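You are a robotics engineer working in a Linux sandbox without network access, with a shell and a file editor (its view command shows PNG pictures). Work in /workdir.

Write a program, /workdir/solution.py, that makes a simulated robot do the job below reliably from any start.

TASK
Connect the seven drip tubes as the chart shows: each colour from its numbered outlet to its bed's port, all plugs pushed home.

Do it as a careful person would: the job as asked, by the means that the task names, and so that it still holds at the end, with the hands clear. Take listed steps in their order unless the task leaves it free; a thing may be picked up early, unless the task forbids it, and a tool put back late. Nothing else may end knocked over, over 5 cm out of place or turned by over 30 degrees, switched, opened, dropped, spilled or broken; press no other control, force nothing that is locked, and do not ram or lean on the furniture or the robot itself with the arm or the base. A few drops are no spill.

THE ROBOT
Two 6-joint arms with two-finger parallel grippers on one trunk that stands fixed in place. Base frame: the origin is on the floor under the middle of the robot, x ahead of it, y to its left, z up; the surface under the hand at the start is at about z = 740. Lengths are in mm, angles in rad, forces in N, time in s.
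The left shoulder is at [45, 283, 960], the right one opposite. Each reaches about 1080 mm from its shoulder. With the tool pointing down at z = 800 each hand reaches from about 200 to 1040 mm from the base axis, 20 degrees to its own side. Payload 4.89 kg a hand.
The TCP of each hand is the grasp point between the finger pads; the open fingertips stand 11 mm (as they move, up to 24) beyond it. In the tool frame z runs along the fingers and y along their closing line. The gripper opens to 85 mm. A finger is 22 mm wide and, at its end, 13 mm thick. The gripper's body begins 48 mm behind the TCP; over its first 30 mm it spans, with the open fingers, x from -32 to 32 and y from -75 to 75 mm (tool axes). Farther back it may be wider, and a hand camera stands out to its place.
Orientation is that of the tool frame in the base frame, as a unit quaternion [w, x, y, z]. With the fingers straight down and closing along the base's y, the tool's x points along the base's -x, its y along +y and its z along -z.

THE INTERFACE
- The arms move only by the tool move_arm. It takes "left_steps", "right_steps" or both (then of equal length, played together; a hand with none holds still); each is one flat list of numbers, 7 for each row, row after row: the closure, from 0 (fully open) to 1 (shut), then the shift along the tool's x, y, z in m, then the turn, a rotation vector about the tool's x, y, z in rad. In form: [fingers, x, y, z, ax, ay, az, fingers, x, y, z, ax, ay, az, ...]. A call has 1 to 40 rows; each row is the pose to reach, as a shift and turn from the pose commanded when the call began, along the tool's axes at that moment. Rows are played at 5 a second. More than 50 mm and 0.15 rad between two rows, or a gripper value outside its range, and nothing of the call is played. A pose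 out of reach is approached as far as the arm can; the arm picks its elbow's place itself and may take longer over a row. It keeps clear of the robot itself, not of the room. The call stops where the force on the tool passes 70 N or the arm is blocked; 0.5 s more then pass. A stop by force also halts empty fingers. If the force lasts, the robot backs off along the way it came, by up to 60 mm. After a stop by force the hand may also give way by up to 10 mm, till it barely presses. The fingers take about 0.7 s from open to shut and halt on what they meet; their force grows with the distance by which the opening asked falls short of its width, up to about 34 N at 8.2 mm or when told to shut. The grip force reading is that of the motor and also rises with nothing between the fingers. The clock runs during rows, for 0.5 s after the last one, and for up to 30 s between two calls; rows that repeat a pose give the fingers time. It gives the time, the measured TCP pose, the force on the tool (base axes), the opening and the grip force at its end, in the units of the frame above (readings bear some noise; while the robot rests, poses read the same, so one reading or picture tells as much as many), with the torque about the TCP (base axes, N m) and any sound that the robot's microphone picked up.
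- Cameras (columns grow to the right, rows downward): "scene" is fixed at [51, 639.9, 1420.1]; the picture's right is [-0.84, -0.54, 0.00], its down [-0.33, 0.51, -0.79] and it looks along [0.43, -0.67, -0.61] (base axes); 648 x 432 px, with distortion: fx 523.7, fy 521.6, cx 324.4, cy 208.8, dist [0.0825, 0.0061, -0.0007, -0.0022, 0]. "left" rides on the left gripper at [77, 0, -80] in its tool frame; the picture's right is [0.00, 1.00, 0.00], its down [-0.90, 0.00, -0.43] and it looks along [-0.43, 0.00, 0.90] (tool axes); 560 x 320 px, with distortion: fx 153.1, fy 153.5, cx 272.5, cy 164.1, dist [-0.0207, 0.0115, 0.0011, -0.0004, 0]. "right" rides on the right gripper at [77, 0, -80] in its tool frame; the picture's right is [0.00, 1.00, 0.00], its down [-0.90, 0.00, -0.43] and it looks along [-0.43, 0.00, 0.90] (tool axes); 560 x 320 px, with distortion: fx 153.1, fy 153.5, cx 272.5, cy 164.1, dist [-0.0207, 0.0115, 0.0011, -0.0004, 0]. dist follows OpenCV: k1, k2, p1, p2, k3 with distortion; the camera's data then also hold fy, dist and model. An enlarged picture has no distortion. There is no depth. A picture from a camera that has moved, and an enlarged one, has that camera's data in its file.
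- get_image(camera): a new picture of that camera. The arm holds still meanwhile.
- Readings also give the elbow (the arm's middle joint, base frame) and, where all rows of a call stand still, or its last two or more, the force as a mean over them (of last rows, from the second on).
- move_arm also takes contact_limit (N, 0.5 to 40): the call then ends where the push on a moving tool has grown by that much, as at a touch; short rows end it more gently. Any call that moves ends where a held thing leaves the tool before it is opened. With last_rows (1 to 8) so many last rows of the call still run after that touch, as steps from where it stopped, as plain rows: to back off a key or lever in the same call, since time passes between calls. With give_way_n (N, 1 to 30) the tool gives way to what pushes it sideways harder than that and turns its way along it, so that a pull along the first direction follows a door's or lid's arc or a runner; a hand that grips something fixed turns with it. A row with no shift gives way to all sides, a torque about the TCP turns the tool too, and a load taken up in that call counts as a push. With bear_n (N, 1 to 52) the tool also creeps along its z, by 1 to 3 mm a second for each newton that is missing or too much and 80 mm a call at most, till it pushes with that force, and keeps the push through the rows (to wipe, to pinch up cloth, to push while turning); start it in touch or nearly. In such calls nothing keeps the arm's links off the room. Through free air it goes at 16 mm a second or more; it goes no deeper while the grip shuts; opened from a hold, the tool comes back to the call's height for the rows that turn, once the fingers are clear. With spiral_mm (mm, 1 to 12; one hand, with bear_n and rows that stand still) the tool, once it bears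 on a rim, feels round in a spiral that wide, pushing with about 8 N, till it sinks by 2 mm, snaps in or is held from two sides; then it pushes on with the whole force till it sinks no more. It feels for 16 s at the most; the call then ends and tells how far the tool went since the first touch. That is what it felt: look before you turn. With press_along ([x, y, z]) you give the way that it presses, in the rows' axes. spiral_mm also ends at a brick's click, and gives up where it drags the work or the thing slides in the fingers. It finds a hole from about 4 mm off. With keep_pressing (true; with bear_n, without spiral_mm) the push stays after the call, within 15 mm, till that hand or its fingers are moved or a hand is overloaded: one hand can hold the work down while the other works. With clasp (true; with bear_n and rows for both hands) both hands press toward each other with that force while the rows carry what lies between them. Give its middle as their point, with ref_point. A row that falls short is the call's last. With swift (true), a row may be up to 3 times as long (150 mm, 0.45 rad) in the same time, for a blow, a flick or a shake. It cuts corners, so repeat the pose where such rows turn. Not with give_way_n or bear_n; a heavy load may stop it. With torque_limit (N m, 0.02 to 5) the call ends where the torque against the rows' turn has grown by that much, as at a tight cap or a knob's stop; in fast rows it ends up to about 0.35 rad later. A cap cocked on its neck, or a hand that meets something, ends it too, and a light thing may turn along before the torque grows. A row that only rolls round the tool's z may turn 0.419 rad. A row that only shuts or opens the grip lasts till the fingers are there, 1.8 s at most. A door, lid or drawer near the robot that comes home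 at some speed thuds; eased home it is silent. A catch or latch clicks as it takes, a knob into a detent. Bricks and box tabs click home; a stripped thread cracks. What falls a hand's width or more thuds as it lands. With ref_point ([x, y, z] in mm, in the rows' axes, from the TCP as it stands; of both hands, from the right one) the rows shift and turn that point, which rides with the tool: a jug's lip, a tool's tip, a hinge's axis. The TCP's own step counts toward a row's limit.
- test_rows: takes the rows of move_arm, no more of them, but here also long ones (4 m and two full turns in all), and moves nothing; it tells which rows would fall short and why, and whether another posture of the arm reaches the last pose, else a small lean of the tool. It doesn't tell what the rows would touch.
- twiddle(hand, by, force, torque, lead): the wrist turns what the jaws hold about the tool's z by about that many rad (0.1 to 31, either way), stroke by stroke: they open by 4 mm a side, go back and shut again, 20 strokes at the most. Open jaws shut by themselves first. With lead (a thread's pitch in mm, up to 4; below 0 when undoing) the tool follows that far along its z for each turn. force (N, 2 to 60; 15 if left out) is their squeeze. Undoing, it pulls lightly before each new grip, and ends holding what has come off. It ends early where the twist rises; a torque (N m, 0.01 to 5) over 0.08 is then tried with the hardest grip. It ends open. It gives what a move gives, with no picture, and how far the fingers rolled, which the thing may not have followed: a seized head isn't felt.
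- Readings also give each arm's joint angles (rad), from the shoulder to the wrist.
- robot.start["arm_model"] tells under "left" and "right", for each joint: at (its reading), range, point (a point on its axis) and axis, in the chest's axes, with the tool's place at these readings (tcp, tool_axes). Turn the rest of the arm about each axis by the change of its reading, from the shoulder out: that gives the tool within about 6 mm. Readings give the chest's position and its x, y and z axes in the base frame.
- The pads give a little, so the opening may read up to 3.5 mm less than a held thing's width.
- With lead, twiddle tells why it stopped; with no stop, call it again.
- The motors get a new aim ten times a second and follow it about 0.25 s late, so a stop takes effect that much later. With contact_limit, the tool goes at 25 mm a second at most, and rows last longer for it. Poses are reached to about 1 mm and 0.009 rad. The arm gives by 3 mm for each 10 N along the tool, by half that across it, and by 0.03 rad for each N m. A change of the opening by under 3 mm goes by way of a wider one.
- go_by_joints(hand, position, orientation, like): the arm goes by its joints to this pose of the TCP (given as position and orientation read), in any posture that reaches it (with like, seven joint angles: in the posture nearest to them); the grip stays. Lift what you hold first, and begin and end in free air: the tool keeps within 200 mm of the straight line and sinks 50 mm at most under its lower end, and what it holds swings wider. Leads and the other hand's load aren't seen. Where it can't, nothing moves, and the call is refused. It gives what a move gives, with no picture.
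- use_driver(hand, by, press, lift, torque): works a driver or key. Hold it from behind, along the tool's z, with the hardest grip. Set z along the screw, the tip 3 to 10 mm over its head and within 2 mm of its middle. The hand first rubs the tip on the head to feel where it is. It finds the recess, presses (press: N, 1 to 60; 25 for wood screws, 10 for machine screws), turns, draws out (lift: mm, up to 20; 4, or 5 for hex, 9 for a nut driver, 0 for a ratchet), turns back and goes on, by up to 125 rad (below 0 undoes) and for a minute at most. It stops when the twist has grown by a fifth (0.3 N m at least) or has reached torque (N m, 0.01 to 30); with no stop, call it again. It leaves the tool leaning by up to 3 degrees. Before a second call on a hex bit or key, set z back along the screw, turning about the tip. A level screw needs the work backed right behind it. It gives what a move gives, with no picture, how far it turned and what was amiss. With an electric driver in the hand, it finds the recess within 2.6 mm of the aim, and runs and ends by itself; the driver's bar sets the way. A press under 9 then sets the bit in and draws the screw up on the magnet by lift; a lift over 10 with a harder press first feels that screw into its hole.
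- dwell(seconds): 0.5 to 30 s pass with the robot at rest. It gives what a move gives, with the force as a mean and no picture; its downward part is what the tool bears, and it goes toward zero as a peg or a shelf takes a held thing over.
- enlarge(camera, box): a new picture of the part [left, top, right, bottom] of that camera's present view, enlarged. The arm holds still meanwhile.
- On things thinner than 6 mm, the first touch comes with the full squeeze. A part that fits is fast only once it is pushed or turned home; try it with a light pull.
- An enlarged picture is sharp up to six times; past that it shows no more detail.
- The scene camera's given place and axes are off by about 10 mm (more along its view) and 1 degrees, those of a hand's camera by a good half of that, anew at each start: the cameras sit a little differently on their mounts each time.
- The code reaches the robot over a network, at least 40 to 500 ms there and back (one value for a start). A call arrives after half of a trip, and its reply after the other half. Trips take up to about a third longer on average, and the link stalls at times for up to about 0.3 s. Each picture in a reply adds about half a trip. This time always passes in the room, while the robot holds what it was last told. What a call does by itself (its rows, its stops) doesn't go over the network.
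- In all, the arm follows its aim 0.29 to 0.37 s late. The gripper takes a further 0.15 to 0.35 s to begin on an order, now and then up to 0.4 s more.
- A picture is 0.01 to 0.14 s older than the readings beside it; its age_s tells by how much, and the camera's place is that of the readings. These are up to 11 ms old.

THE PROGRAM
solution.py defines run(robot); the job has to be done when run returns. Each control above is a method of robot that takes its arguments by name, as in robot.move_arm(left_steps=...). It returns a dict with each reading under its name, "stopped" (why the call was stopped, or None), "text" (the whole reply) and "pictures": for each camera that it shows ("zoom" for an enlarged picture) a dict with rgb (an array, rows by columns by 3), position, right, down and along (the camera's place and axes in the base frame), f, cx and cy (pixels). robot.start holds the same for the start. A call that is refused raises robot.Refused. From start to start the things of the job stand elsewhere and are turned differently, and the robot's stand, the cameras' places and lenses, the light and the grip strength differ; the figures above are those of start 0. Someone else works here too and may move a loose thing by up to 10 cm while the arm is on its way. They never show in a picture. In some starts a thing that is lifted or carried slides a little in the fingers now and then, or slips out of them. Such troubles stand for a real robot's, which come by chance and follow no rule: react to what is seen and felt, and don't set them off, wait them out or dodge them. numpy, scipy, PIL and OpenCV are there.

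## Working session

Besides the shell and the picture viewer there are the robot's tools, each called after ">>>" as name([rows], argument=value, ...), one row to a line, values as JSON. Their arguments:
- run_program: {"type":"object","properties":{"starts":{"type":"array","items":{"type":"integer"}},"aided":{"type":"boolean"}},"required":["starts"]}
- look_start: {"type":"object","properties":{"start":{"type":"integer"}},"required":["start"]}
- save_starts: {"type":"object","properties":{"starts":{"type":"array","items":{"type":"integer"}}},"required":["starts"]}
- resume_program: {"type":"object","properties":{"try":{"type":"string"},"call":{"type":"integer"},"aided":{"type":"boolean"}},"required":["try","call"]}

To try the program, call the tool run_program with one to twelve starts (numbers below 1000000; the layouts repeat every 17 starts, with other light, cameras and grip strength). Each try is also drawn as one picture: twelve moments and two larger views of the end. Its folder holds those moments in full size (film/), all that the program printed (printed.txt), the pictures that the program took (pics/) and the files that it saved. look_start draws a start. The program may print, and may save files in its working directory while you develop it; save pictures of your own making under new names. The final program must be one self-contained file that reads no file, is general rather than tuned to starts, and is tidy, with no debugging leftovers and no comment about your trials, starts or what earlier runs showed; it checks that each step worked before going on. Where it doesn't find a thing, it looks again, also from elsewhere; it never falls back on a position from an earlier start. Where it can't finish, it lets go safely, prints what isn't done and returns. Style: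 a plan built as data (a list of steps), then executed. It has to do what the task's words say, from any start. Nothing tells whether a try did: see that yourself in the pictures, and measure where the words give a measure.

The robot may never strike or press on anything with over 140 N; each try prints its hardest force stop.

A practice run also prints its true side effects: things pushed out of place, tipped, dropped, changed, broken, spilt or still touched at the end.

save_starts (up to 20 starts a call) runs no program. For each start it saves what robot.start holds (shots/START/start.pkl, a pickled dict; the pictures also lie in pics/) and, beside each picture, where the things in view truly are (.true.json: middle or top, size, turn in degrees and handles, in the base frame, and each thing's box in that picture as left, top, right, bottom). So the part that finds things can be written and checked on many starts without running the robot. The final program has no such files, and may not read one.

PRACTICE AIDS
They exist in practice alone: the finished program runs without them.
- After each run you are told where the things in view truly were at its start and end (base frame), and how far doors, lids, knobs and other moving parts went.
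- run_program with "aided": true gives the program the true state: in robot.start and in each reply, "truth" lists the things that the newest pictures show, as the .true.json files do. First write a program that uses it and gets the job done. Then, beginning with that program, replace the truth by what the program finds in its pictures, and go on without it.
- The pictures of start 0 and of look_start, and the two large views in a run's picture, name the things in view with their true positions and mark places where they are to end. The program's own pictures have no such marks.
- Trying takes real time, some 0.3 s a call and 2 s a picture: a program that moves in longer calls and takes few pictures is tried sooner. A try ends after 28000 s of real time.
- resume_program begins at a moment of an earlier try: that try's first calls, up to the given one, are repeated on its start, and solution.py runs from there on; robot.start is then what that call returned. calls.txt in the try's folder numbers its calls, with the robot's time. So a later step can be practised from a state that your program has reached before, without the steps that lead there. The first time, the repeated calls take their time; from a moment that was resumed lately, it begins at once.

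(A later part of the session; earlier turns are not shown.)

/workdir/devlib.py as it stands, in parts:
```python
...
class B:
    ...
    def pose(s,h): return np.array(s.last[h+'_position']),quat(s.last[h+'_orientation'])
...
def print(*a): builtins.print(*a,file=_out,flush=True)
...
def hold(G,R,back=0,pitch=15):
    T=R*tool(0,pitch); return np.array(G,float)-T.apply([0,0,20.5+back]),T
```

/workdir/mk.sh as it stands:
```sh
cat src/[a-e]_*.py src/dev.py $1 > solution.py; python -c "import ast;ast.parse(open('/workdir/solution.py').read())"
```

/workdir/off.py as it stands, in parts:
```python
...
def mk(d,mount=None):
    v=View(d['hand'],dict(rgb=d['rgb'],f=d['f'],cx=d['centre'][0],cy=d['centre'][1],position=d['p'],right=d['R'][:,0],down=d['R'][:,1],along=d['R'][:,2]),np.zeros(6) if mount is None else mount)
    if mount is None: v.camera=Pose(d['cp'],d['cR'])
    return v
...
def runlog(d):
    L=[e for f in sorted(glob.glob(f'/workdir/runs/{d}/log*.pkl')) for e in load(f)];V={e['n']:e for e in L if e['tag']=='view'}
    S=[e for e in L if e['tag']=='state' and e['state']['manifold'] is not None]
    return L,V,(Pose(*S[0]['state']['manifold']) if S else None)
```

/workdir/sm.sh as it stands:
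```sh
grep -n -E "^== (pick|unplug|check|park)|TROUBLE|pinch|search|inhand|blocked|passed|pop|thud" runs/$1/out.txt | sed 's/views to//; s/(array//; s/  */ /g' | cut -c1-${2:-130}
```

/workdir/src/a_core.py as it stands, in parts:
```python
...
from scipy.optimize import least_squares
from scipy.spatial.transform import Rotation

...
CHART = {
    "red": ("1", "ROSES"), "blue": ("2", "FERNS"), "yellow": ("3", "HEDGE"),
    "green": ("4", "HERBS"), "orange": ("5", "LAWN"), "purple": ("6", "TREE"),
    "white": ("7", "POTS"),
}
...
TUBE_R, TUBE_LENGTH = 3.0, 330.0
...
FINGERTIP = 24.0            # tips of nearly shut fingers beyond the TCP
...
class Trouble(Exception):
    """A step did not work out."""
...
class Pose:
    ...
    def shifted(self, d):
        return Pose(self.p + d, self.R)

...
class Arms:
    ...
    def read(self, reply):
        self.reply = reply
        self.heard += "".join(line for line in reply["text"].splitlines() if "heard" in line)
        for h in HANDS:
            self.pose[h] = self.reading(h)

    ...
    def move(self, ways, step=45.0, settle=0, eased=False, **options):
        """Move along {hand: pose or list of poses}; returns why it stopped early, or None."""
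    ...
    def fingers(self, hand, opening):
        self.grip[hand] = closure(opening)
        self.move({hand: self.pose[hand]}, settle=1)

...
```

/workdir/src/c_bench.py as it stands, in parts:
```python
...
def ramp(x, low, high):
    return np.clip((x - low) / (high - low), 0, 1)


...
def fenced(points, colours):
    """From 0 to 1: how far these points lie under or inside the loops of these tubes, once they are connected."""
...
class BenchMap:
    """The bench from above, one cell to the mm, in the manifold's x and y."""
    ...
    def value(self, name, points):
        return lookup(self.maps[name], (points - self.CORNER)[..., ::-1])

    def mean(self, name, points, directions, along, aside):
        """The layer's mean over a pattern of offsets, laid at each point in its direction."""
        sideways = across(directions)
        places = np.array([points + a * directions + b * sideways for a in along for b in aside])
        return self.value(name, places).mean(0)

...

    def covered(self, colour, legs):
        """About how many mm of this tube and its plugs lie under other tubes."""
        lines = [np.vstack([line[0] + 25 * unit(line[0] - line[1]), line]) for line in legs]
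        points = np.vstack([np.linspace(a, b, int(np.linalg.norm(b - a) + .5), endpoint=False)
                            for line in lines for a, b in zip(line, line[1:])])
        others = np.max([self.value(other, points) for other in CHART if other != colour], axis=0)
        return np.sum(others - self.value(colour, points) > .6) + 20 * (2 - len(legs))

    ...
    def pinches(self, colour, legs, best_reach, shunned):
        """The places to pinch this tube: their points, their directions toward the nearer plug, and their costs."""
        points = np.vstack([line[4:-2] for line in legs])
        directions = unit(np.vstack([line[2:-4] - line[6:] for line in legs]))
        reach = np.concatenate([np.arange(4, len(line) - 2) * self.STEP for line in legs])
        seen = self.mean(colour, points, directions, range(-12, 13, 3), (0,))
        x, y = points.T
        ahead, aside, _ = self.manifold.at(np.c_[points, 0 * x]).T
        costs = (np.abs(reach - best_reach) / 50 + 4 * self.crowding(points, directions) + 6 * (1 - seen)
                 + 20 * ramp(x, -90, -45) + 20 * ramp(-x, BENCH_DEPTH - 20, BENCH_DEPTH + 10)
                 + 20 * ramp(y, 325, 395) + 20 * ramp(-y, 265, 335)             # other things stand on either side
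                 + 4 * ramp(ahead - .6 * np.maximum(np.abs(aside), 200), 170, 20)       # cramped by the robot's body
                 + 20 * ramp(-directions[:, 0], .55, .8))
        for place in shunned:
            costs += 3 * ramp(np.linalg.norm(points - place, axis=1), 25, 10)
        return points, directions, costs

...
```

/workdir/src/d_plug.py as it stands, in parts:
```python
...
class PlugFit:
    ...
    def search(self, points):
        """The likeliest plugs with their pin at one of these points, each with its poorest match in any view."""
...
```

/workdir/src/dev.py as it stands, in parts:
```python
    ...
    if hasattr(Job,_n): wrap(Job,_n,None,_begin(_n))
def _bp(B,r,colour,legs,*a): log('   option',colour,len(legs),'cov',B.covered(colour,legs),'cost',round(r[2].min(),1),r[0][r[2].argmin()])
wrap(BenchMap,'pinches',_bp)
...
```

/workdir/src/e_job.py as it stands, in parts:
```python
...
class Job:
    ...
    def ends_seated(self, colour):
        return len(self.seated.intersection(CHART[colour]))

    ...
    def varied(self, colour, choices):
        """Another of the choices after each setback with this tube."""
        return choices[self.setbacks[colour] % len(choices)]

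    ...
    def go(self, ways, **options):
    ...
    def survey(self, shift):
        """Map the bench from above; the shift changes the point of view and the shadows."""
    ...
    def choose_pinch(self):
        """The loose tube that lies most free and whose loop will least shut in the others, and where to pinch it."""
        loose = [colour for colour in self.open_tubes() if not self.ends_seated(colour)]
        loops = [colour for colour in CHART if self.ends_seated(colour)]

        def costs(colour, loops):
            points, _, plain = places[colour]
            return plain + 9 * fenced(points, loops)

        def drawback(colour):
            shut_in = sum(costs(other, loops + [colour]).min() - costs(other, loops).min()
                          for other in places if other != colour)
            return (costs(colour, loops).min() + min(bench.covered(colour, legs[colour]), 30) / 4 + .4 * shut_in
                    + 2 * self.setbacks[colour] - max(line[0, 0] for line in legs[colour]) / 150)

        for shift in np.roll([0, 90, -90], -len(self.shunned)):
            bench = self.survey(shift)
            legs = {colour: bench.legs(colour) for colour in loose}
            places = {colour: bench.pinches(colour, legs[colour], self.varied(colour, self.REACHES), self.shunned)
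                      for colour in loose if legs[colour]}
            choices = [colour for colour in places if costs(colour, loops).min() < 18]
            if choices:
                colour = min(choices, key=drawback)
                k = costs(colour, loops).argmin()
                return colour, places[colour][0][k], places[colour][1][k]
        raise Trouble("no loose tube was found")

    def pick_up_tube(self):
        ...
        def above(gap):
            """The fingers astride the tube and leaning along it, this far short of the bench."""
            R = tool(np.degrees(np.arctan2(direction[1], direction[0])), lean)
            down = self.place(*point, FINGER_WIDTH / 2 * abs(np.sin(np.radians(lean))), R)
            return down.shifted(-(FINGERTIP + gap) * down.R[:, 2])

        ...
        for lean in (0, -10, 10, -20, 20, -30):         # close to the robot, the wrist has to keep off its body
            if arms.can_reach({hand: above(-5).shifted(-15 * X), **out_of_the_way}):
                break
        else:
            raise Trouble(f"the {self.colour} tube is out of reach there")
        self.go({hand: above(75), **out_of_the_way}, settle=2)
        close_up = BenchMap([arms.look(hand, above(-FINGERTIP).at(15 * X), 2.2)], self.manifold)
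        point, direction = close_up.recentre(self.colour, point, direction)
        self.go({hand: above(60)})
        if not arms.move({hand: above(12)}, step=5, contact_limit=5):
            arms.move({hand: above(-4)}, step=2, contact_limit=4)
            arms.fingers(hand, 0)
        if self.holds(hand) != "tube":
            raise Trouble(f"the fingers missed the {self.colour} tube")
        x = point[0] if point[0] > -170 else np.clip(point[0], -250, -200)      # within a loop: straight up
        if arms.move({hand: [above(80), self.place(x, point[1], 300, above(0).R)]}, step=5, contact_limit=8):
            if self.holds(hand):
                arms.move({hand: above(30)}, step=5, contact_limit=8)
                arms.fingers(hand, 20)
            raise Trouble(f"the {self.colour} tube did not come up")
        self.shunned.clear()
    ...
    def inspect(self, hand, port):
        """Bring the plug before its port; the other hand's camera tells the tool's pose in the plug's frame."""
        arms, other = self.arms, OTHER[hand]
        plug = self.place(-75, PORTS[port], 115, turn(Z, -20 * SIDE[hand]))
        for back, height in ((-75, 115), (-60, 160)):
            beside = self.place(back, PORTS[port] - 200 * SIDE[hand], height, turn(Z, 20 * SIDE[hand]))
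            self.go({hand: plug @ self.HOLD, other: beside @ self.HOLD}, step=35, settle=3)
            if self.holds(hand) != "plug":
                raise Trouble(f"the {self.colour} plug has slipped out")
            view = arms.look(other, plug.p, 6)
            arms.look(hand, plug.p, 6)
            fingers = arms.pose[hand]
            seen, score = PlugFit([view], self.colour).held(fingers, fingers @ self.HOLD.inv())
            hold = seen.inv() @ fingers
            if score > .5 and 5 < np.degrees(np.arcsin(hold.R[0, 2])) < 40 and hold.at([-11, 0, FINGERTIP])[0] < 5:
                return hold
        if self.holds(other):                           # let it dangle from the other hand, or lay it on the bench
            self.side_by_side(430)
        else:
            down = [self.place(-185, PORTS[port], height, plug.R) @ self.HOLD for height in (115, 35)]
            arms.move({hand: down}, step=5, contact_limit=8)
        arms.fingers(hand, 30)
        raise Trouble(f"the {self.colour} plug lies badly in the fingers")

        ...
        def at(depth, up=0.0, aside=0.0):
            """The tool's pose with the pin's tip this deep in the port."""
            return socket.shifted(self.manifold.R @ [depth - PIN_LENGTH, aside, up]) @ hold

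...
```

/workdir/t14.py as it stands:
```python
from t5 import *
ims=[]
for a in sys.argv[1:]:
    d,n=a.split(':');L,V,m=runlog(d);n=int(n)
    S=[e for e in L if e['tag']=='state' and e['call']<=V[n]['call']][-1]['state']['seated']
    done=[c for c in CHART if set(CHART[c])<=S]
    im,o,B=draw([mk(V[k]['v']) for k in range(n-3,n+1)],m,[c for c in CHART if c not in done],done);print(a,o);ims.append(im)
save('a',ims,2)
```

```bash
cd /workdir && cat t5.py; python t14.py 027_start29:22 027_start29:85 027_start29:111 027_start29:153
```

```text
from off import *
COL=dict(red=(255,0,0),blue=(0,0,255),yellow=(255,255,0),green=(0,255,0),orange=(255,128,0),purple=(200,0,255),white=(0,255,255))
def ortho(V,m):
    x,y=np.indices(BenchMap.SHAPE)+BenchMap.CORNER[:,None,None];G=m.at(np.stack([x,y,0*x-46],-1));acc=0;W=0
    for v in V:
        u=v.project(G);w=np.clip(np.minimum(u,[559,317]-u).min(-1),0,None)**4
        acc=acc+v.sample(v.image,G)*w[...,None];W=W+w
    return np.ascontiguousarray(np.clip(acc/(W[...,None]+1e-9),0,255).astype(np.uint8))
def px(P): return np.int32((P-BenchMap.CORNER)[...,::-1]*16)
def draw(V,m,cols=CHART,done=()):
    B=BenchMap(V,m);im=ortho(V,m)//2+60;o=[]
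    for c in cols:
        l=B.legs(c)
        if not l: o.append(c[0]+' none');continue
        for x in l: cv2.polylines(im,[px(x)],False,COL[c],1,cv2.LINE_AA,4)
        P,D,K=B.pinches(c,l,100,[]);K=K+9*fenced(P,done);p,d,k=P[K.argmin()],D[K.argmin()],K.min();o.append(f'{c[0]}{len(l)} {B.covered(c,l)} {k:.1f}')
        for s in(-1,1):cv2.polylines(im,[px(np.array([p+a*d+s*b*across(d) for a,b in((-11,8),(11,8),(11,21),(-11,21))]))],True,COL[c],1,cv2.LINE_AA,4)
    return im[::-1,::-1],o,B
if __name__=='__main__':
  ims=[];wh=[]
  for d in sys.argv[1:]:
    L=load(f'runs/{d}/log.pkl');m=[Pose(e['p'],e['R']) for e in L if e['tag']=='manifold'][0]
    V=[mk(e['v']) for e in L if e['tag']=='survey'][:4];t=time.time();im,o,B=draw(V,m)
    print(d,o,round(time.time()-t,1));ims.append(im);wh.append(B.maps['thing'][::-1,::-1]*255)
  save('a',ims,2);save('b',wh,2)
027_start29:22 ['r2 13 0.6', 'b2 0 0.3', 'y2 0 0.2', 'g2 0 0.0', 'o2 0 2.9', 'p2 5 0.0', 'w2 0 0.3']
027_start29:85 ['b2 30 2.0', 'o2 0 3.2', 'p2 5 0.1', 'w2 0 0.3']
027_start29:111 ['b2 29 1.6', 'o1 29 8.7', 'p2 11 0.0']
027_start29:153 ['o2 10 30.4']
```

View /workdir/v/a.png

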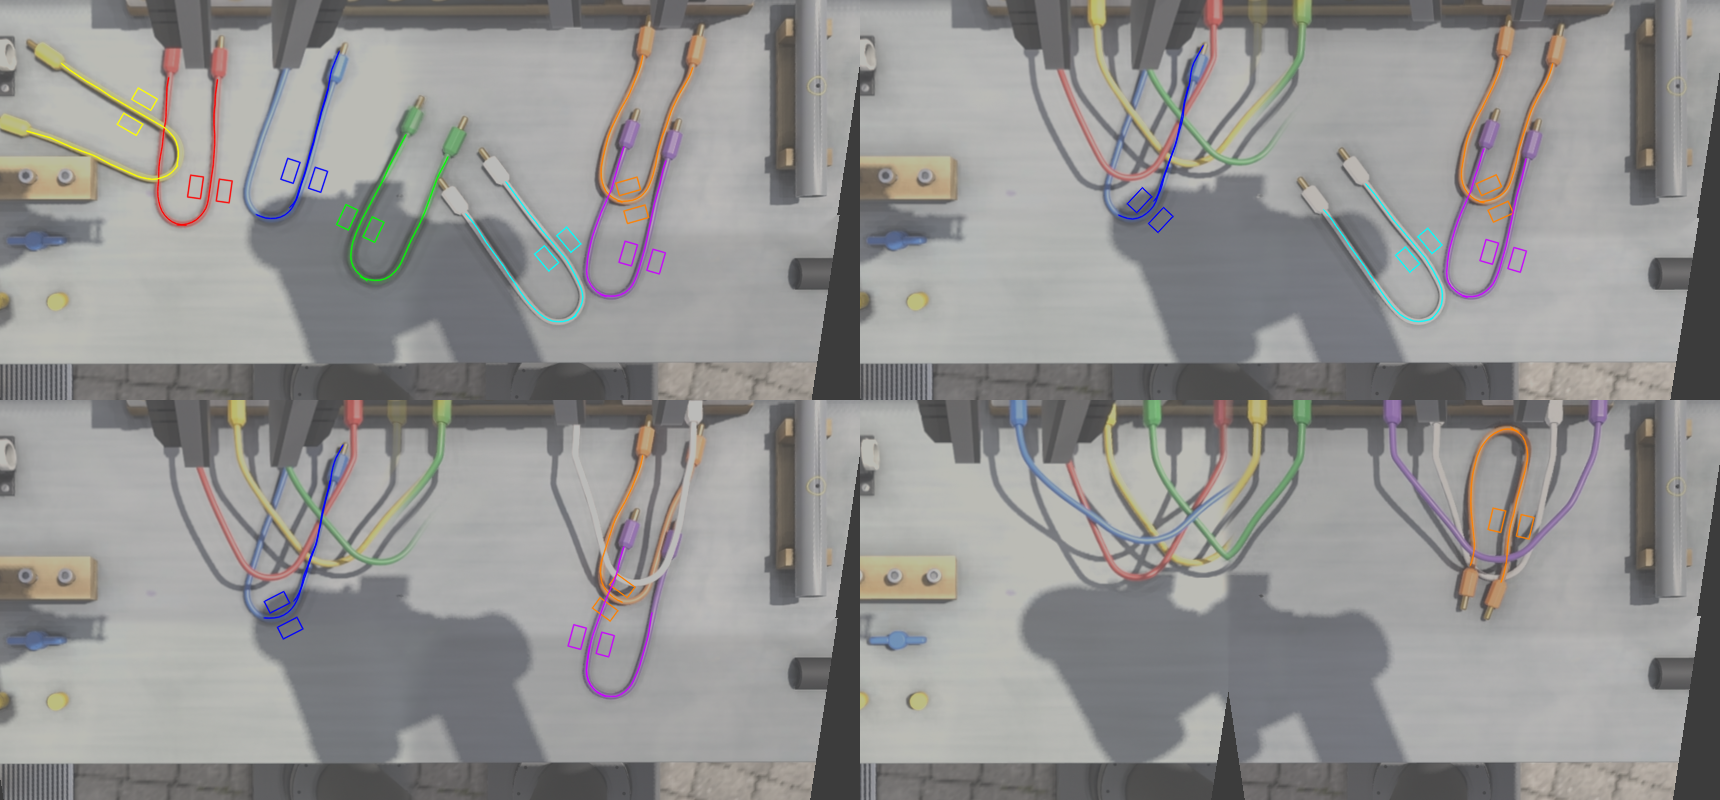

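```bash
cd /workdir && sh sm.sh 027_start37 150 | head -90
```

```text
20:== pick_up_tube () None call 27 cpu 10
30: pinch white [-156.6 -49.1] [0.6 0.8] 22
46: search 24 [-173.5 17.4 245.3] [-51. -24. -82.] 0.35 next [0.24, 0.23]
50: search 27 [-173.3 17.4 245. ] [-52. -18. -83.] 0.4 next [0.28]
62: search 30 [-214.5 151.9 189.6] [-10. 46. -88.] 0.31 next [0.21, 0.19]
66: search 33 [-213.5 147.2 191. ] [ -9. 44. -89.] 0.42 next [0.25, 0.25]
78: inhand 36 [0.33 0. 1.17] 19.0 0.67
92: inhand 40 [ 0.31 0. -0.84] 20.0 0.75
102: inhand 43 [-0.11 0. -1.27] 20.4 0.75
111:== pick_up_tube () white call 111 cpu 40
120: pinch purple [-270.4 -225. ] [1. 0.3] 50
136: search 52 [-195. 25.4 181.8] [ 36. -11. -93.] 0.66 next []
148: search 55 [-186.9 32.8 177.7] [ 45. 17. -88.] 0.68 next []
160: inhand 58 [ 2.2 0. -1.26] 21.2 0.75
174: inhand 62 [-1.01 0. 0.57] 21.7 0.75
183:== pick_up_tube () purple call 175 cpu 57
191: pinch green [-155.9 283.7] [-0.2 -1. ] 69
207: search 71 [-314.2 190.8 99.7] [-23. 70. -68.] 0.0 next [0.0, 0.0]
211: search 74 [-286.9 150.7 127.8] [ 11. 33. -94.] 0.0 next [0.0, 0.0]
215: search 77 [-308.7 161.2 146.4] [ 4. 61. -79.] 0.0 next [0.0, 0.0]
219: search 80 [-325.9 212.4 38.4] [ 15. 68. -72.] 0.0 next [0.0, 0.0]
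220:!! TROUBLE no green plug was seen dangling
230: search 83 [-335.6 225. 83.2] [ 12. 78. -61.] 0.0 next [0.0, 0.0]
234: search 86 [-315.4 201.3 108.1] [ 3. 78. -62.] 0.0 next [0.0, 0.0]
238: search 89 [-317.2 182.8 129.2] [ 5. 58. -81.] 0.0 next [0.0, 0.0]
242: search 92 [-283.8 174.9 70.2] [ 20. 27. -94.] 0.0 next [0.0, 0.0]
243:!! TROUBLE no green plug was seen dangling
253: search 95 [-326.2 188.7 102.4] [-36. 68. -64.] 0.0 next [0.0, 0.0]
257: search 98 [-320. 215.5 101.2] [ 13. 72. -68.] 0.0 next [0.0, 0.0]
261: search 101 [-325.8 217.9 115.1] [ 10. 68. -72.] 0.0 next [0.0, 0.0]
265: search 104 [-312.3 184.7 59.9] [-10. 49. -86.] 0.0 next [0.0, 0.0]
266:!! TROUBLE no green plug was seen dangling
275:== pick_up_tube () green call 281 cpu 128
283: pinch red [-148. 196.6] [ 0.7 -0.7] 110
299: search 112 [-173.5 48.4 180. ] [ 65. 20. -73.] 0.69 next []
311: search 115 [-164.1 35.9 180.4] [ 35. 2. -94.] 0.71 next []
323: inhand 118 [-2. 0. 0.13] 23.3 0.76
337: inhand 122 [0.73 0. 1.8 ] 20.9 0.67
346:== pick_up_tube () red call 345 cpu 146
353: pinch yellow [-219.4 319.9] [ 1. -0.2] 129
369: search 131 [-189.3 41.3 179.9] [ 35. 12. -93.] 0.64 next [0.35]
381: search 134 [-190. 30.9 175.5] [ 41. -17. -89.] 0.69 next []
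393: inhand 137 [ 0.47 0. -1.72] 22.9 0.77
407: inhand 141 [0.81 0. 1.59] 23.5 0.79
416:== pick_up_tube () yellow call 409 cpu 164
422: pinch blue [-276.7 45. ] [ 0.9 -0.5] 148
438: search 150 [-199.6 31.4 179.5] [ 36. 12. -92.] 0.69 next []
450: search 153 [-190.4 29.4 176.1] [ 45. -17. -87.] 0.68 next [0.18]
462: inhand 156 [ 0.56 0. -1.46] 24.1 0.74
476: inhand 160 [2.31 0. 0.55] 21.0 0.76
485:== pick_up_tube () blue call 473 cpu 181
490: pinch green [-246.5 137.3] [ 0.8 -0.6] 167
506: search 169 [-180.3 40.1 181.9] [ 33. 9. -94.] 0.67 next []
518: search 172 [-193.4 34.9 175.8] [ 45. -11. -88.] 0.64 next [0.18]
530: inhand 175 [0.71 0. 1.18] 22.0 0.76
544: inhand 179 [1.62 0. 1.19] 21.3 0.77
553:== pick_up_tube () green call 537 cpu 198
557: pinch orange [-166.6 -223.7] [ 0.9 -0.5] 186
573: search 188 [-228.1 33.4 187.6] [ 8. -7. -99.] 0.69 next [0.61, 0.61]
585: search 191 [-197.3 9.2 150.2] [ 40. 0. -91.] 0.74 next [0.37]
597: inhand 194 [1.41 0. 0.44] 20.6 0.7
611: inhand 198 [-0.54 0. -1.51] 22.0 0.75
620:== check_plugs () orange call 601 cpu 215
```

```bash
cd /workdir && python t14.py 027_start37:22 027_start37:69 027_start37:110 027_start37:186; sed -n 183,206p runs/027_start37/out.txt | cut -c1-170
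```

```text
027_start37:22 ['r2 24 0.4', 'b2 0 0.1', 'y2 18 0.0', 'g2 0 0.5', 'o2 27 0.0', 'p2 0 0.0', 'w2 0 0.0']
027_start37:69 ['r2 22 0.4', 'b2 0 0.1', 'y2 17 0.0', 'g2 0 0.6', 'o2 16 4.6']
027_start37:110 ['r2 0 0.0', 'b2 23 0.3', 'y2 0 0.0', 'g2 0 3.8', 'o2 8 4.6']
027_start37:186 ['o2 15 4.9']
== pick_up_tube () purple call 175 cpu 57
  #176 t=415.0 l [-153.3  232.   308.9] err [-0.2 -3.   1. ] 0.3 F [-0.4, -0.2, -0.5] op 16.3  
  #176 t=415.0 r [-152.9 -144.6  306.3] err [ 0.2  0.4 -1.6] 0.5 F [0.2, -0.3, -0.2] op 16.7  
   option red 2 cov 22 cost 0.4 [-135.5  180.3]
   option blue 2 cov 0 cost 0.1 [-263.   99.]
   option yellow 2 cov 17 cost 0.0 [-232.2  267.8]
   option green 2 cov 0 cost 0.6 [-155.9  283.7]
   option orange 2 cov 16 cost 0.9 [-157.5 -226.1]
  pinch green [-155.9  283.7] [-0.2 -1. ] views to 69
  reach True ('l', array([-170.9,  283.7,  -31. ]), array([-99.,  -0.,   0.]))
  #182 t=423.9 l [-155.3  283.5   48.5] err [ 0.6 -0.2 -0.5] 0.2 F [-0.1, -0.6, 0.2] op 16.3  
  #182 t=423.9 r [-171.1 -299.9  312.1] err [-1.1  0.2  2.1] 0.2 F [-0.7, -0.7, 0.4] op 16.7  
  recentre [-0.5  0.1] [-15.6 -98.8]
  #184 t=426.3 l [-156.4  283.9   33.8] err [-0.   0.2 -0.2] 0.2 F [0.3, 0.7, 0.4] op 16.3  
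  #185 t=429.4 l [-155.8  283.9  -13.1] err [0.6 0.2 0.9] 0.4 F [-0.1, -0.4, -0.4] op 16.3  
  #186 t=432.0 l [-156.9  284.2  -24.7] err [-0.5  0.5  5.3] 0.1 F [-0.1, -1.0, 0.5] op 16.3 stopped in row 9 (left hand): the force on the tool changed by as much as was
  #187 t=433.9 l [-156.9  284.2  -24.7] err [0. 0. 0.] 0.0 F [-0.1, -0.8, -0.1] op 5.3  
  #189 t=447.3 l [-154.7  283.   250.2] err [ 1.7 -0.7  0.2] 0.1 F [-0.4, -0.2, -0.4] op 5.3  
== take_plug () green call 189 cpu 60
  #190 t=449.3 r [-170.3 -300.6  309.7] err [-0.3 -0.5 -0.3] 0.2 F [0.1, 0.0, -0.7] op 39.2  
  #191 t=455.2 l [-214.3   29.9  389. ] err [ 0.7  0.  -1. ] 0.3 F [0.4, -0.5, -0.6] op 5.3  
  #193 t=470.4 r [-281.9 -123.6  177.4] err [1.  0.7 0.4] 0.4 F [0.0, -0.2, -1.1] op 39.2  
  #195 t=473.0 r [-206.3 -117.2  222.6] err [-0.4  0.7  1.3] 0.4 F [0.6, 0.0, 0.3] op 39.2  
  #197 t=475.5 r [-132.  -127.6  177.2] err [-0.8  0.3  0.2] 0.1 F [-0.3, -0.4, 0.7] op 39.2  
```

View /workdir/v/a.png

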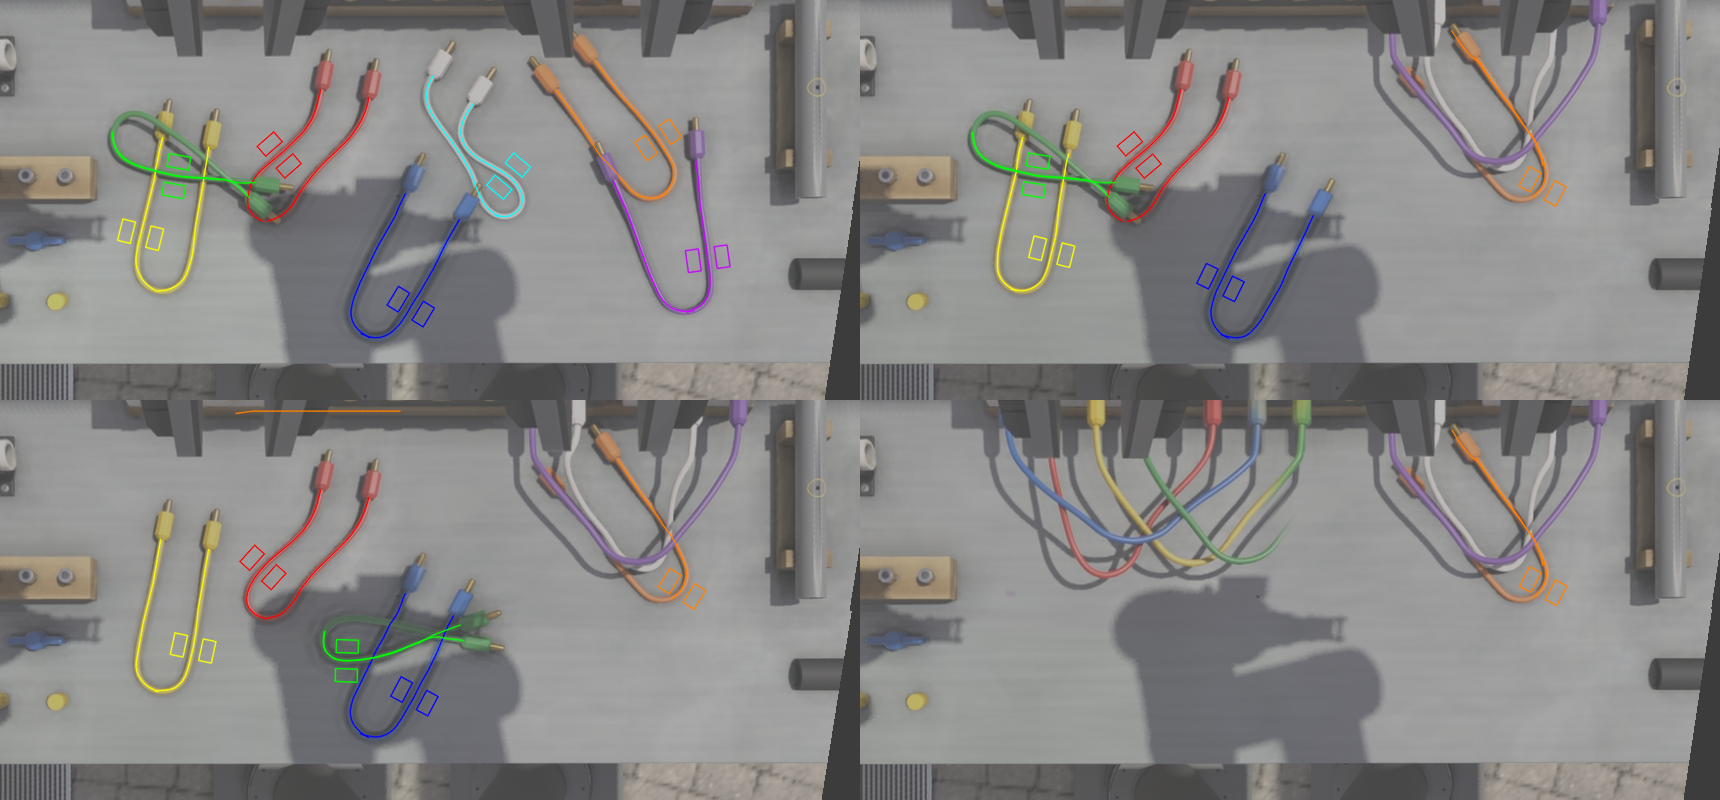

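```bash
cd /workdir && rm -rf src_v027 && cp -r src src_v027 && python - <<'E'
import re
def sub(f,a,b):
    s=open(f).read(); assert s.count(a)==1,(f,a,s.count(a)); open(f,'w').write(s.replace(a,b))
c='src/c_bench.py'; e='src/e_job.py'
sub(c,'''    def covered(self, colour, legs):
        """About how many mm of this tube and its plugs lie under other tubes."""''','''    def covered(self, colour, legs, colours):
        """About how many mm of this tube and its plugs lie under the other tubes of these colours."""''')
sub(c,'''        others = np.max([self.value(other, points) for other in CHART if other != colour], axis=0)
''','''        others = np.max([self.value(other, points) for other in colours], axis=0)
''')
sub(c,'''        """The places to pinch this tube: their points, their directions toward the nearer plug, and their costs."""
''','''        """The places to pinch this tube: their points, the directions for the hand to face, and their costs."""
''')
sub(c,'''        seen = self.mean(colour, points, directions, range(-12, 13, 3), (0,))
        x, y = points.T
''','''        along = np.where(np.arange(len(reach)) < len(legs[0]) - 6, reach, TUBE_LENGTH - reach)
        to_other_leg = np.where(np.abs(along[:, None] - along) > 70, cdist(points, points), np.inf).min(1)
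        backward = directions[:, 0] < -.5               # the hand faces the nearer plug where its wrist allows
        directions[backward] *= -1
        seen = self.mean(colour, points, directions, range(-12, 13, 3), (0,))
        x, y = points.T
''')
sub(c,'''                 + 4 * ramp(ahead - .6 * np.maximum(np.abs(aside), 200), 170, 20)       # cramped by the robot's body
                 + 20 * ramp(-directions[:, 0], .55, .8))
''','''                 + 4 * ramp(ahead - .6 * np.maximum(np.abs(aside), 200), 170, 20)       # cramped by the robot's body
                 + 3 * ramp(to_other_leg, 35, 10) + 2 * backward)
''')
sub('src/a_core.py','from scipy.spatial.transform import Rotation','from scipy.spatial.distance import cdist\nfrom scipy.spatial.transform import Rotation')
s=open(e).read()
a=s.index('        def costs(colour, loops):'); b=s.index('        raise Trouble("no loose tube was found")')
s=s[:a]+'''        def drawback(colour):
            shut_in = sum(fenced(np.vstack(legs[other]), [colour]).mean() for other in places if other != colour)
            return (places[colour][2].min() / 2 + min(bench.covered(colour, legs[colour], loose), 18) / 3 + 4 * shut_in
                    + 2 * self.setbacks[colour] - max(line[0, 0] for line in legs[colour]) / 150)

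        for shift in np.roll([0, 90, -90], -len(self.shunned)):
            bench = self.survey(shift)
            legs = {colour: bench.legs(colour) for colour in loose}
            places = {colour: bench.pinches(colour, legs[colour], self.varied(colour, self.REACHES), self.shunned)
                      for colour in loose if legs[colour]}
            choices = [colour for colour in places if places[colour][2].min() < 15]
            if choices:
                colour = min(choices, key=drawback)
                points, directions, costs = places[colour]
                k = np.argmin(costs + 9 * fenced(points, loops) + 99 * (costs > 15))
                return colour, points[k], directions[k]
'''+s[b:]
open(e,'w').write(s)
sub('src/dev.py',"B.covered(colour,legs)","B.covered(colour,legs,CHART)")
sub('t5.py',"B.covered(c,l)","B.covered(c,l,cols)")
E
cat > t23.py <<'E'
from off import *
# static simulation of the order on each layout's first survey
for d in sys.argv[1:]:
    L,V,m=runlog(d)
    e=[e for e in L if e['tag']=='state' and e['step']=='pick_up_tube'][0]
    n=min(k for k in V if V[k]['call']>e['call'])
    j=Job.__new__(Job);j.__dict__.update(e['state']);j.manifold=m;j.shunned=[];j.seated=set()
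    B=BenchMap([mk(V[k]['v']) for k in range(n,n+4)],m);LG={c:B.legs(c) for c in CHART};B.legs=lambda c:LG[c]
    j.survey=lambda shift:B;o=[]
    for _ in range(7):
        try: c,p,dd=j.choose_pinch()
        except Trouble as x: o.append('NONE');break
        loops=[k for k in CHART if j.ends_seated(k)]
        o.append(f"{c}(f{fenced(np.vstack(LG[c]),loops).mean():.1f},p{fenced(p[None],loops)[0]:.1f},c{B.covered(c,LG[c],[k for k in CHART if k not in loops])})");j.seated|=set(CHART[c])
    print(d,int(d.split('start')[1])%17,' '.join(o))
E
python t23.py 027_start17 024_start18 027_start19 027_start37 024_start21 027_start22 027_start40 024_start24 027_start25 027_start26 024_start27 027_start28 027_start29 027_start30 027_start31 024_start32 024_start33
```

```text
027_start17 0 purple(f0.0,p0.0,c0) white(f0.0,p0.0,c0) orange(f0.0,p0.0,c0) red(f0.0,p0.0,c0) green(f0.6,p0.1,c0) yellow(f0.0,p0.0,c0) blue(f0.3,p0.0,c0)
024_start18 1 red(f0.0,p0.0,c0) green(f0.0,p0.0,c0) yellow(f0.3,p0.0,c0) blue(f0.0,p0.0,c0) orange(f0.0,p0.0,c0) white(f0.1,p0.0,c0) purple(f0.0,p0.0,c0)
027_start19 2 blue(f0.0,p0.0,c0) orange(f0.0,p0.0,c0) white(f0.0,p0.0,c0) green(f0.0,p0.0,c0) purple(f0.0,p0.0,c0) yellow(f0.0,p0.0,c0) red(f0.5,p0.2,c0)
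027_start37 3 white(f0.0,p0.0,c0) purple(f0.1,p0.0,c0) orange(f0.9,p0.4,c0) green(f0.0,p0.0,c0) red(f0.5,p0.4,c0) yellow(f0.1,p0.0,c0) blue(f0.0,p0.0,c0)
024_start21 4 green(f0.0,p0.0,c0) red(f0.0,p0.0,c0) yellow(f0.0,p0.0,c0) blue(f0.0,p0.0,c10) purple(f0.0,p0.0,c0) orange(f0.6,p0.0,c29) white(f0.0,p0.0,c20)
027_start22 5 orange(f0.0,p0.0,c0) purple(f0.0,p0.0,c0) white(f0.2,p0.0,c0) red(f0.0,p0.0,c0) blue(f0.0,p0.0,c0) green(f0.4,p0.0,c0) yellow(f0.0,p0.0,c0)
027_start40 6 orange(f0.0,p0.0,c0) white(f0.2,p0.0,c0) purple(f0.0,p0.0,c0) red(f0.0,p0.0,c0) blue(f0.1,p0.0,c0) green(f0.0,p0.0,c0) yellow(f0.1,p0.0,c0)
024_start24 7 orange(f0.0,p0.0,c0) white(f0.1,p0.0,c0) purple(f0.0,p0.0,c0) red(f0.0,p0.0,c0) blue(f0.0,p0.0,c0) green(f0.3,p0.0,c0) yellow(f0.0,p0.0,c0)
027_start25 8 red(f0.0,p0.0,c0) blue(f0.0,p0.0,c0) yellow(f0.1,p0.0,c0) green(f0.0,p0.0,c0) purple(f0.0,p0.0,c0) orange(f0.7,p0.0,c0) white(f0.0,p0.0,c0)
027_start26 9 red(f0.0,p0.0,c0) green(f0.0,p0.0,c0) yellow(f0.0,p0.0,c0) white(f0.0,p0.0,c3) blue(f0.1,p0.2,c8) orange(f0.0,p0.0,c0) purple(f0.3,p0.0,c0)
024_start27 10 blue(f0.0,p0.0,c0) green(f0.0,p0.0,c0) yellow(f0.1,p0.0,c0) red(f0.1,p0.0,c0) purple(f0.0,p0.0,c0) orange(f0.4,p0.0,c4) white(f0.1,p0.0,c0)
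027_start28 11 purple(f0.0,p0.0,c0) white(f0.0,p0.0,c0) orange(f0.4,p0.0,c0) green(f0.0,p0.0,c0) yellow(f0.2,p0.0,c0) blue(f0.0,p0.0,c0) red(f0.0,p0.0,c0)
027_start29 12 orange(f0.0,p0.0,c0) purple(f0.1,p0.0,c0) white(f0.0,p0.0,c0) green(f0.0,p0.0,c0) yellow(f0.0,p0.0,c0) blue(f0.8,p0.0,c0) red(f0.5,p0.0,c0)
027_start30 13 orange(f0.0,p0.0,c0) purple(f0.0,p0.0,c0) white(f0.0,p0.0,c0) red(f0.0,p0.0,c0) blue(f0.0,p0.0,c0) green(f0.5,p0.0,c0) yellow(f0.0,p0.0,c0)
027_start31 14 orange(f0.0,p0.0,c0) purple(f0.0,p0.0,c0) white(f0.2,p0.0,c0) green(f0.0,p0.0,c0) blue(f0.5,p0.0,c0) yellow(f0.0,p0.0,c0) red(f0.0,p0.0,c0)
024_start32 15 white(f0.0,p0.0,c0) orange(f0.2,p0.0,c0) purple(f0.3,p0.0,c0) green(f0.0,p0.0,c0) red(f0.0,p0.0,c0) blue(f0.4,p0.0,c0) yellow(f0.0,p0.0,c0)
024_start33 16 red(f0.0,p0.0,c0) purple(f0.0,p0.0,c0) orange(f0.4,p0.0,c0) white(f0.2,p0.0,c0) blue(f0.2,p0.0,c0) yellow(f0.0,p0.0,c0) green(f0.1,p0.0,c0)
```

```bash
cd /workdir && grep -n -B6 -A3 -E "passed|70 N|force on the tool (passed|reached)" runs/027_start19/out.txt runs/027_start30/out.txt | cut -c1-230 | head -60; grep -h -o -E "stopped in row [0-9]+ \([a-z ]+\): .{0,50}" runs/027_*/out.txt | sed 's/row [0-9]*//' | sort | uniq -c
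```

```text
runs/027_start19/out.txt-381-  reach True ('r', array([-330.3, -174.4,  -31. ]), array([ 3.1, -0. ,  0. ]))
runs/027_start19/out.txt-382-  #354 t=822.2 r [-311.9 -174.    49.8] err [3.4 0.4 0.8] 0.3 F [0.3, 0.1, -0.4] op 16.1  
runs/027_start19/out.txt-383-  #354 t=822.2 l [-170.9  408.8  312.9] err [-0.9 -0.9  2.9] 0.2 F [-0.2, 0.1, 0.2] op 16.7  
runs/027_start19/out.txt-384-  recentre [7.9 1.4] [99.9  5.2]
runs/027_start19/out.txt-385-  #356 t=824.6 r [-307.9 -173.2   35.3] err [-0.5 -0.2  1.3] 0.4 F [0.1, 0.5, 1.0] op 16.1  
runs/027_start19/out.txt-386-  #357 t=827.6 r [-309.  -173.   -14.8] err [-1.6 -0.  -0.8] 0.4 F [-0.1, -0.2, 0.6] op 16.1  
runs/027_start19/out.txt:387:  #358 t=830.0 r [-308.7 -172.7  -25.2] err [-1.3  0.3  4.8] 0.3 F [-0.4, 0.4, -0.2] op 16.1 stopped in row 8 (right hand): the force on the tool passed its limit at 70 N (the readings are from after t
runs/027_start19/out.txt-388-  #359 t=832.0 r [-308.6 -172.7  -25.2] err [0.1 0.  0. ] 0.1 F [0.0, -0.4, 0.5] op 5.7  
runs/027_start19/out.txt-389-  #361 t=845.5 r [-250.4 -173.1  250.3] err [-0.4 -0.1  0.3] 0.2 F [-0.1, 0.3, -0.5] op 5.4  
runs/027_start19/out.txt-390-== take_plug () purple call 361 cpu 95
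--
runs/027_start30/out.txt-318-  #296 t=588.9 r [-253.5 -124.9   50.8] err [0.6 0.1 1.8] 0.2 F [0.7, 0.0, -0.2] op 16.6  
runs/027_start30/out.txt-319-  #296 t=588.9 l [-170.   411.2  308.9] err [-0.   0.6 -1.1] 0.2 F [-0.4, -0.3, -0.6] op 17.1  
runs/027_start30/out.txt-320-  recentre [-7.4 -3.1] [89.9 43.8]
runs/027_start30/out.txt-321-  #298 t=590.5 r [-261.2 -126.6   35.1] err [0.3 1.4 1.1] 0.1 F [0.0, -0.9, -0.7] op 16.6  
runs/027_start30/out.txt-322-  #299 t=593.2 r [-262.9 -127.3  -14.9] err [-1.4  0.7 -0.9] 0.2 F [0.6, 0.5, 0.4] op 16.6  
runs/027_start30/out.txt-323-  #300 t=595.4 r [-261.3 -127.7  -24.9] err [0.2 0.3 5.1] 0.3 F [2.5, 1.1, 1.3] op 16.9 stopped in row 8 (right hand): the force on the tool changed by as much as was asked; the commanded pose now lies
runs/027_start30/out.txt:324:  #301 t=596.0 r [-261.3 -127.7  -24.8] err [0.  0.  0.1] 0.1 F [0.2, 0.0, -0.2] op 16.3 stopped in row 1 (right hand): the force on the tool passed its limit at 70 N (the readings are from after the s
runs/027_start30/out.txt-325-!! TROUBLE the fingers missed the white tube
runs/027_start30/out.txt-326-== recover () white call 301 cpu 93
runs/027_start30/out.txt-327-  #302 t=598.0 r [-285.8 -127.    39.7] err [ 0.5  0.7 -0.5] 0.1 F [1.0, -1.9, -0.9] op 5.1  
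     66 stopped in  (left hand): the force on the tool changed by as much as was as
     53 stopped in  (right hand): the force on the tool changed by as much as was as
      2 stopped in  (right hand): the force on the tool passed its limit at 70 N (th
```

```bash
cd /workdir && python - <<'E'
import glob,re,numpy as np
for f in sorted(glob.glob('runs/02[47]_*/out.txt')):
    L=open(f).read().splitlines();o=[]
    for i,l in enumerate(L):
        if l.startswith('  recentre'):
            for k in (3,):
                m=re.search(r' ([lr]) \[\s*(\S+)\s+(\S+)\s+(\S+?)\s*\] err \[\s*(\S+)\s+(\S+)\s+(\S+?)\s*\].*F \[(.*?)\]',L[i+k])
                if m: o.append(f"{m[1]}{float(m[4]):.1f}/{float(m[8].split(',')[2]):.0f}")
    print(f.split('/')[1],' '.join(o))
E
```

```text
024_start18 l-25.1/2 r-25.2/0 l-25.3/1 r-25.0/1 r-25.0/0 r-25.2/1 r-25.2/0
024_start20 r-25.1/-0 r-25.3/0 l-25.3/0 l-25.1/1 l-25.0/1 l-24.9/1 r-25.3/0
024_start21 l-25.0/-0 l-25.1/0 l-24.9/0 r-25.1/0 r-25.0/-1 r-25.1/0
024_start23 r-25.3/1 l-25.4/-0 l-25.5/1 r-25.3/0 l-19.7/2 l-25.3/-0 r-25.4/0
024_start24 l-25.2/-0 r-25.4/0 r-25.3/0 l-25.4/0 r-25.5/-0 l-25.4/1 r-25.3/0
024_start27 l-25.3/1 l-25.3/0 l-25.1/-0 l-25.4/1 r-25.2/-0 l-25.4/0 l-25.1/0
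024_start32 r-25.4/1 r-25.4/-0 l-25.5/1 l-25.2/0 l-25.5/3 r-25.7/1 r-25.7/0
024_start33 l-24.8/0 r-24.9/0 r-24.7/1 l-24.7/1 r-24.9/1 l-24.8/1 l-24.8/0
027_start17 l-25.5/-0 r-25.2/0 l-25.5/-0 r-25.5/0 l-25.3/2 r-19.8/1 r-25.4/1 r-25.4/-1
027_start19 r-25.2/1 r-25.0/0 l-25.0/0 l-25.2/1 l-25.2/1 r-25.2/-0 r-25.3/0
027_start22 r-25.0/-1 r-25.1/0 l-25.0/-0 l-25.0/1 l-25.0/-0 r-25.0/0 l-24.9/-0
027_start25 l-25.5/1 r-25.4/2 r-25.3/0 r-25.4/1 r-25.2/1 r-25.5/0 l-25.4/0
027_start26 l-25.3/1 l-25.2/0 l-25.3/-1 r-25.2/2 r-25.3/1 l-25.4/0 l-25.3/0
027_start28 r-25.2/-0 l-25.2/1 l-25.2/0 r-25.2/-0 l-25.2/-0 r-25.2/0 r-25.2/0
027_start29 l-25.1/1 l-24.9/0 l-25.3/0 r-24.9/1 r-25.0/1 l-24.9/-0
027_start30 l-25.1/1 r-24.9/0 r-25.0/-0 r-25.1/-0 r-24.9/1 l-25.1/0 l-25.0/-1
027_start31 l-25.2/0 l-25.3/-0 r-25.3/-0 r-25.1/1 r-25.2/-0 r-25.3/1 r-25.3/-0
027_start37 r-24.8/1 r-24.8/0 l-24.7/0 l-24.7/0 l-24.8/0 l-24.8/0 l-24.8/1 r-24.8/1
027_start38 l-25.2/0 l-25.4/0 r-25.3/0 r-25.3/-2 l-25.5/0 r-23.8/1 r-25.3/-0
027_start40 r-25.0/0 l-25.3/1 l-25.4/0 r-25.2/-1 l-25.3/1 l-25.1/0 r-25.4/0
```

```bash
cd /workdir && python - <<'E'
def sub(f,a,b):
    s=open(f).read(); assert s.count(a)==1,(f,a,s.count(a)); open(f,'w').write(s.replace(a,b))
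e='src/e_job.py'
sub(e,'''        self.go({hand: above(60)})
        if not arms.move({hand: above(12)}, step=5, contact_limit=5):
            arms.move({hand: above(-4)}, step=2, contact_limit=4)
            arms.fingers(hand, 0)
''','''        self.go({hand: above(60)}, settle=1)
        if not arms.move({hand: above(12)}, step=5, contact_limit=5):
            if not arms.move({hand: above(4)}, step=2, contact_limit=3):
                arms.move({hand: above(-1)}, step=.7, contact_limit=3)
            arms.move({hand: arms.pose[hand].shifted(.5 * Z)})          # so that the tips do not scrape the bench
            arms.fingers(hand, 0)
''')
sub(e,'''        for back, height in ((-75, 115), (-60, 160)):
''','''        least, best = .48, None
        for back, height in ((-62, 150), (-55, 175), (-75, 115)):
''')
sub(e,'''            if score > .5 and 5 < np.degrees(np.arcsin(hold.R[0, 2])) < 40 and hold.at([-11, 0, FINGERTIP])[0] < 5:
                return hold
''','''            if score > least and 5 < np.degrees(np.arcsin(hold.R[0, 2])) < 40 and hold.at([-11, 0, FINGERTIP])[0] < 5:
                least, best = score, hold
            if least > .62:
                break
        if best:
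            return best
''')
E
sh mk.sh; grep -h inhand runs/027_*/out.txt | awk '{print $NF}' | sort | uniq -c | tr '\n' ';'; sed -n '/def inspect/,/def plug_in/p' src/e_job.py
```

```text
      1 0.24;      1 0.27;      1 0.3;      1 0.37;      2 0.38;      1 0.39;      1 0.41;      1 0.42;      1 0.43;      1 0.45;      1 0.47;      1 0.5;      2 0.54;      3 0.55;      2 0.56;      1 0.57;      1 0.58;      2 0.6;      2 0.61;      1 0.62;      2 0.63;      1 0.65;      7 0.67;      3 0.68;      5 0.69;      5 0.7;      9 0.71;     22 0.72;     23 0.73;     24 0.74;     45 0.75;     29 0.76;      7 0.77;      7 0.78;      3 0.79;    def inspect(self, hand, port):
        """Bring the plug before its port; the other hand's camera tells the tool's pose in the plug's frame."""
        arms, other = self.arms, OTHER[hand]
        plug = self.place(-75, PORTS[port], 115, turn(Z, -20 * SIDE[hand]))
        least, best = .48, None
        for back, height in ((-62, 150), (-55, 175), (-75, 115)):
            beside = self.place(back, PORTS[port] - 200 * SIDE[hand], height, turn(Z, 20 * SIDE[hand]))
            self.go({hand: plug @ self.HOLD, other: beside @ self.HOLD}, step=35, settle=3)
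            if self.holds(hand) != "plug":
                raise Trouble(f"the {self.colour} plug has slipped out")
            view = arms.look(other, plug.p, 6)
            arms.look(hand, plug.p, 6)
            fingers = arms.pose[hand]
            seen, score = PlugFit([view], self.colour).held(fingers, fingers @ self.HOLD.inv())
            hold = seen.inv() @ fingers
            if score > least and 5 < np.degrees(np.arcsin(hold.R[0, 2])) < 40 and hold.at([-11, 0, FINGERTIP])[0] < 5:
                least, best = score, hold
            if least > .62:
                break
        if best:
            return best
        if self.holds(other):                           # let it dangle from the other hand, or lay it on the bench
            self.side_by_side(430)
        else:
            down = [self.place(-185, PORTS[port], height, plug.R) @ self.HOLD for height in (115, 35)]
            arms.move({hand: down}, step=5, contact_limit=8)
        arms.fingers(hand, 30)
        raise Trouble(f"the {self.colour} plug lies badly in the fingers")

    def plug_in(self, end):
```

```bash
cd /workdir && sed -n 430,442p runs/027_start29/calls.txt | cut -c1-150; cat > mkres.py <<'E'
from off import *
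d,call=sys.argv[1],int(sys.argv[2])
L,V,m=runlog(d)
e=[e for e in L if e['tag']=='state' and e['call']<=call+1][-1]
s=e['state']
open('res.py','w').write(f'''
_ji=Job.__init__
def _jn(self,robot):
    _ji(self,robot)
    self.manifold=Pose(np.array({m.p.tolist()}),np.array({m.R.tolist()}))
    self.seated={s['seated']!r};self.colour={s['colour']!r}
    self.arms.mount={{h:np.array(v) for h,v in { {h:v.tolist() for h,v in e['mount'].items()} }.items()}}
    self.arms.grip={e['grip']!r}
Job.__init__=_jn
Job.locate_manifold=lambda self:None
''')
print(e['step'],e['call'],s['seated'])
E
python mkres.py 027_start29 437 && sh mk.sh res.py
```

```text
430 887.3 s move_arm
431 888.9 s move_arm
432 889.1 s enlarge
433 892.9 s move_arm
434 895.7 s move_arm
435 895.9 s enlarge
436 898.0 s move_arm
437 899.9 s move_arm
438 902.7 s move_arm
439 902.9 s enlarge
440 903.1 s enlarge
441 903.3 s enlarge
442 903.6 s enlarge
pick_up_tube 438 {'4', 'FERNS', 'TREE', '1', 'HERBS', 'ROSES', '3', '6', '7', 'POTS', 'HEDGE', '2'}
```

>>> resume_program(try="027_start29", call=437)

```text
start 29: the program ran to its end; ended at 1755 s after 415 calls; force stops 0; side effects: none; picture: runs/030_start29/film.png
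truly, at the start (base frame, mm): red drip tube middle [456.0, 342.0, 744.0]; red plug middle [552.0, 310.0, 747.0], turned -95.0 degrees; red plug middle [556.0, 356.0, 747.0], turned -96.0 degrees; blue drip tube middle [459.0, 244.0, 744.0]; blue plug middle [546.0, 191.0, 747.0], turned -108.0 degrees; blue plug middle [560.0, 237.0, 747.0], turned -108.0 degrees; yellow drip tube middle [476.0, 413.0, 748.0]; yellow plug middle [486.0, 518.0, 748.0], turned 161.0 degrees; yellow plug middle [556.0, 483.0, 748.0], turned 146.0 degrees; green drip tube middle [394.0, 136.0, 744.0]; green plug middle [473.0, 71.0, 747.0], turned -115.0 degrees; green plug middle [494.0, 115.0, 747.0], turned -116.0 degrees; orange drip tube middle [474.0, -111.0, 746.0]; orange plug middle [572.0, -117.0, 747.0], turned -100.0 degrees; orange plug middle [563.0, -167.0, 747.0], turned -103.0 degrees; purple drip tube middle [380.0, -94.0, 744.0]
truly, at the end (base frame, mm): red drip tube middle [490.0, 263.0, 794.0]; red plug middle [583.0, 190.0, 790.0], turned -89.0 degrees; red plug middle [583.0, 335.0, 790.0], turned -89.0 degrees; blue drip tube middle [503.0, 262.0, 788.0]; blue plug middle [583.0, 375.0, 790.0], turned 91.0 degrees; blue plug middle [583.0, 150.0, 790.0], turned 89.0 degrees; yellow drip tube middle [496.0, 203.0, 778.0]; yellow plug middle [583.0, 110.0, 790.0], turned -91.0 degrees; yellow plug middle [583.0, 295.0, 790.0], turned -88.0 degrees; green drip tube middle [496.0, 161.0, 781.0]; green plug middle [583.0, 255.0, 790.0], turned 91.0 degrees; green plug middle [583.0, 70.0, 790.0], turned 90.0 degrees; orange drip tube middle [492.0, -50.0, 782.0]; orange plug middle [583.0, -115.0, 790.0], turned 89.0 degrees; orange plug middle [583.0, 30.0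, 790.0], turned 90.0 degrees; purple drip tube middle [496.0, -103.0, 783.0]
check_plugs: no plug is seen home in port 1, ROSES, 2, FERNS, HEDGE, 4, HERBS, 6, TREE
```

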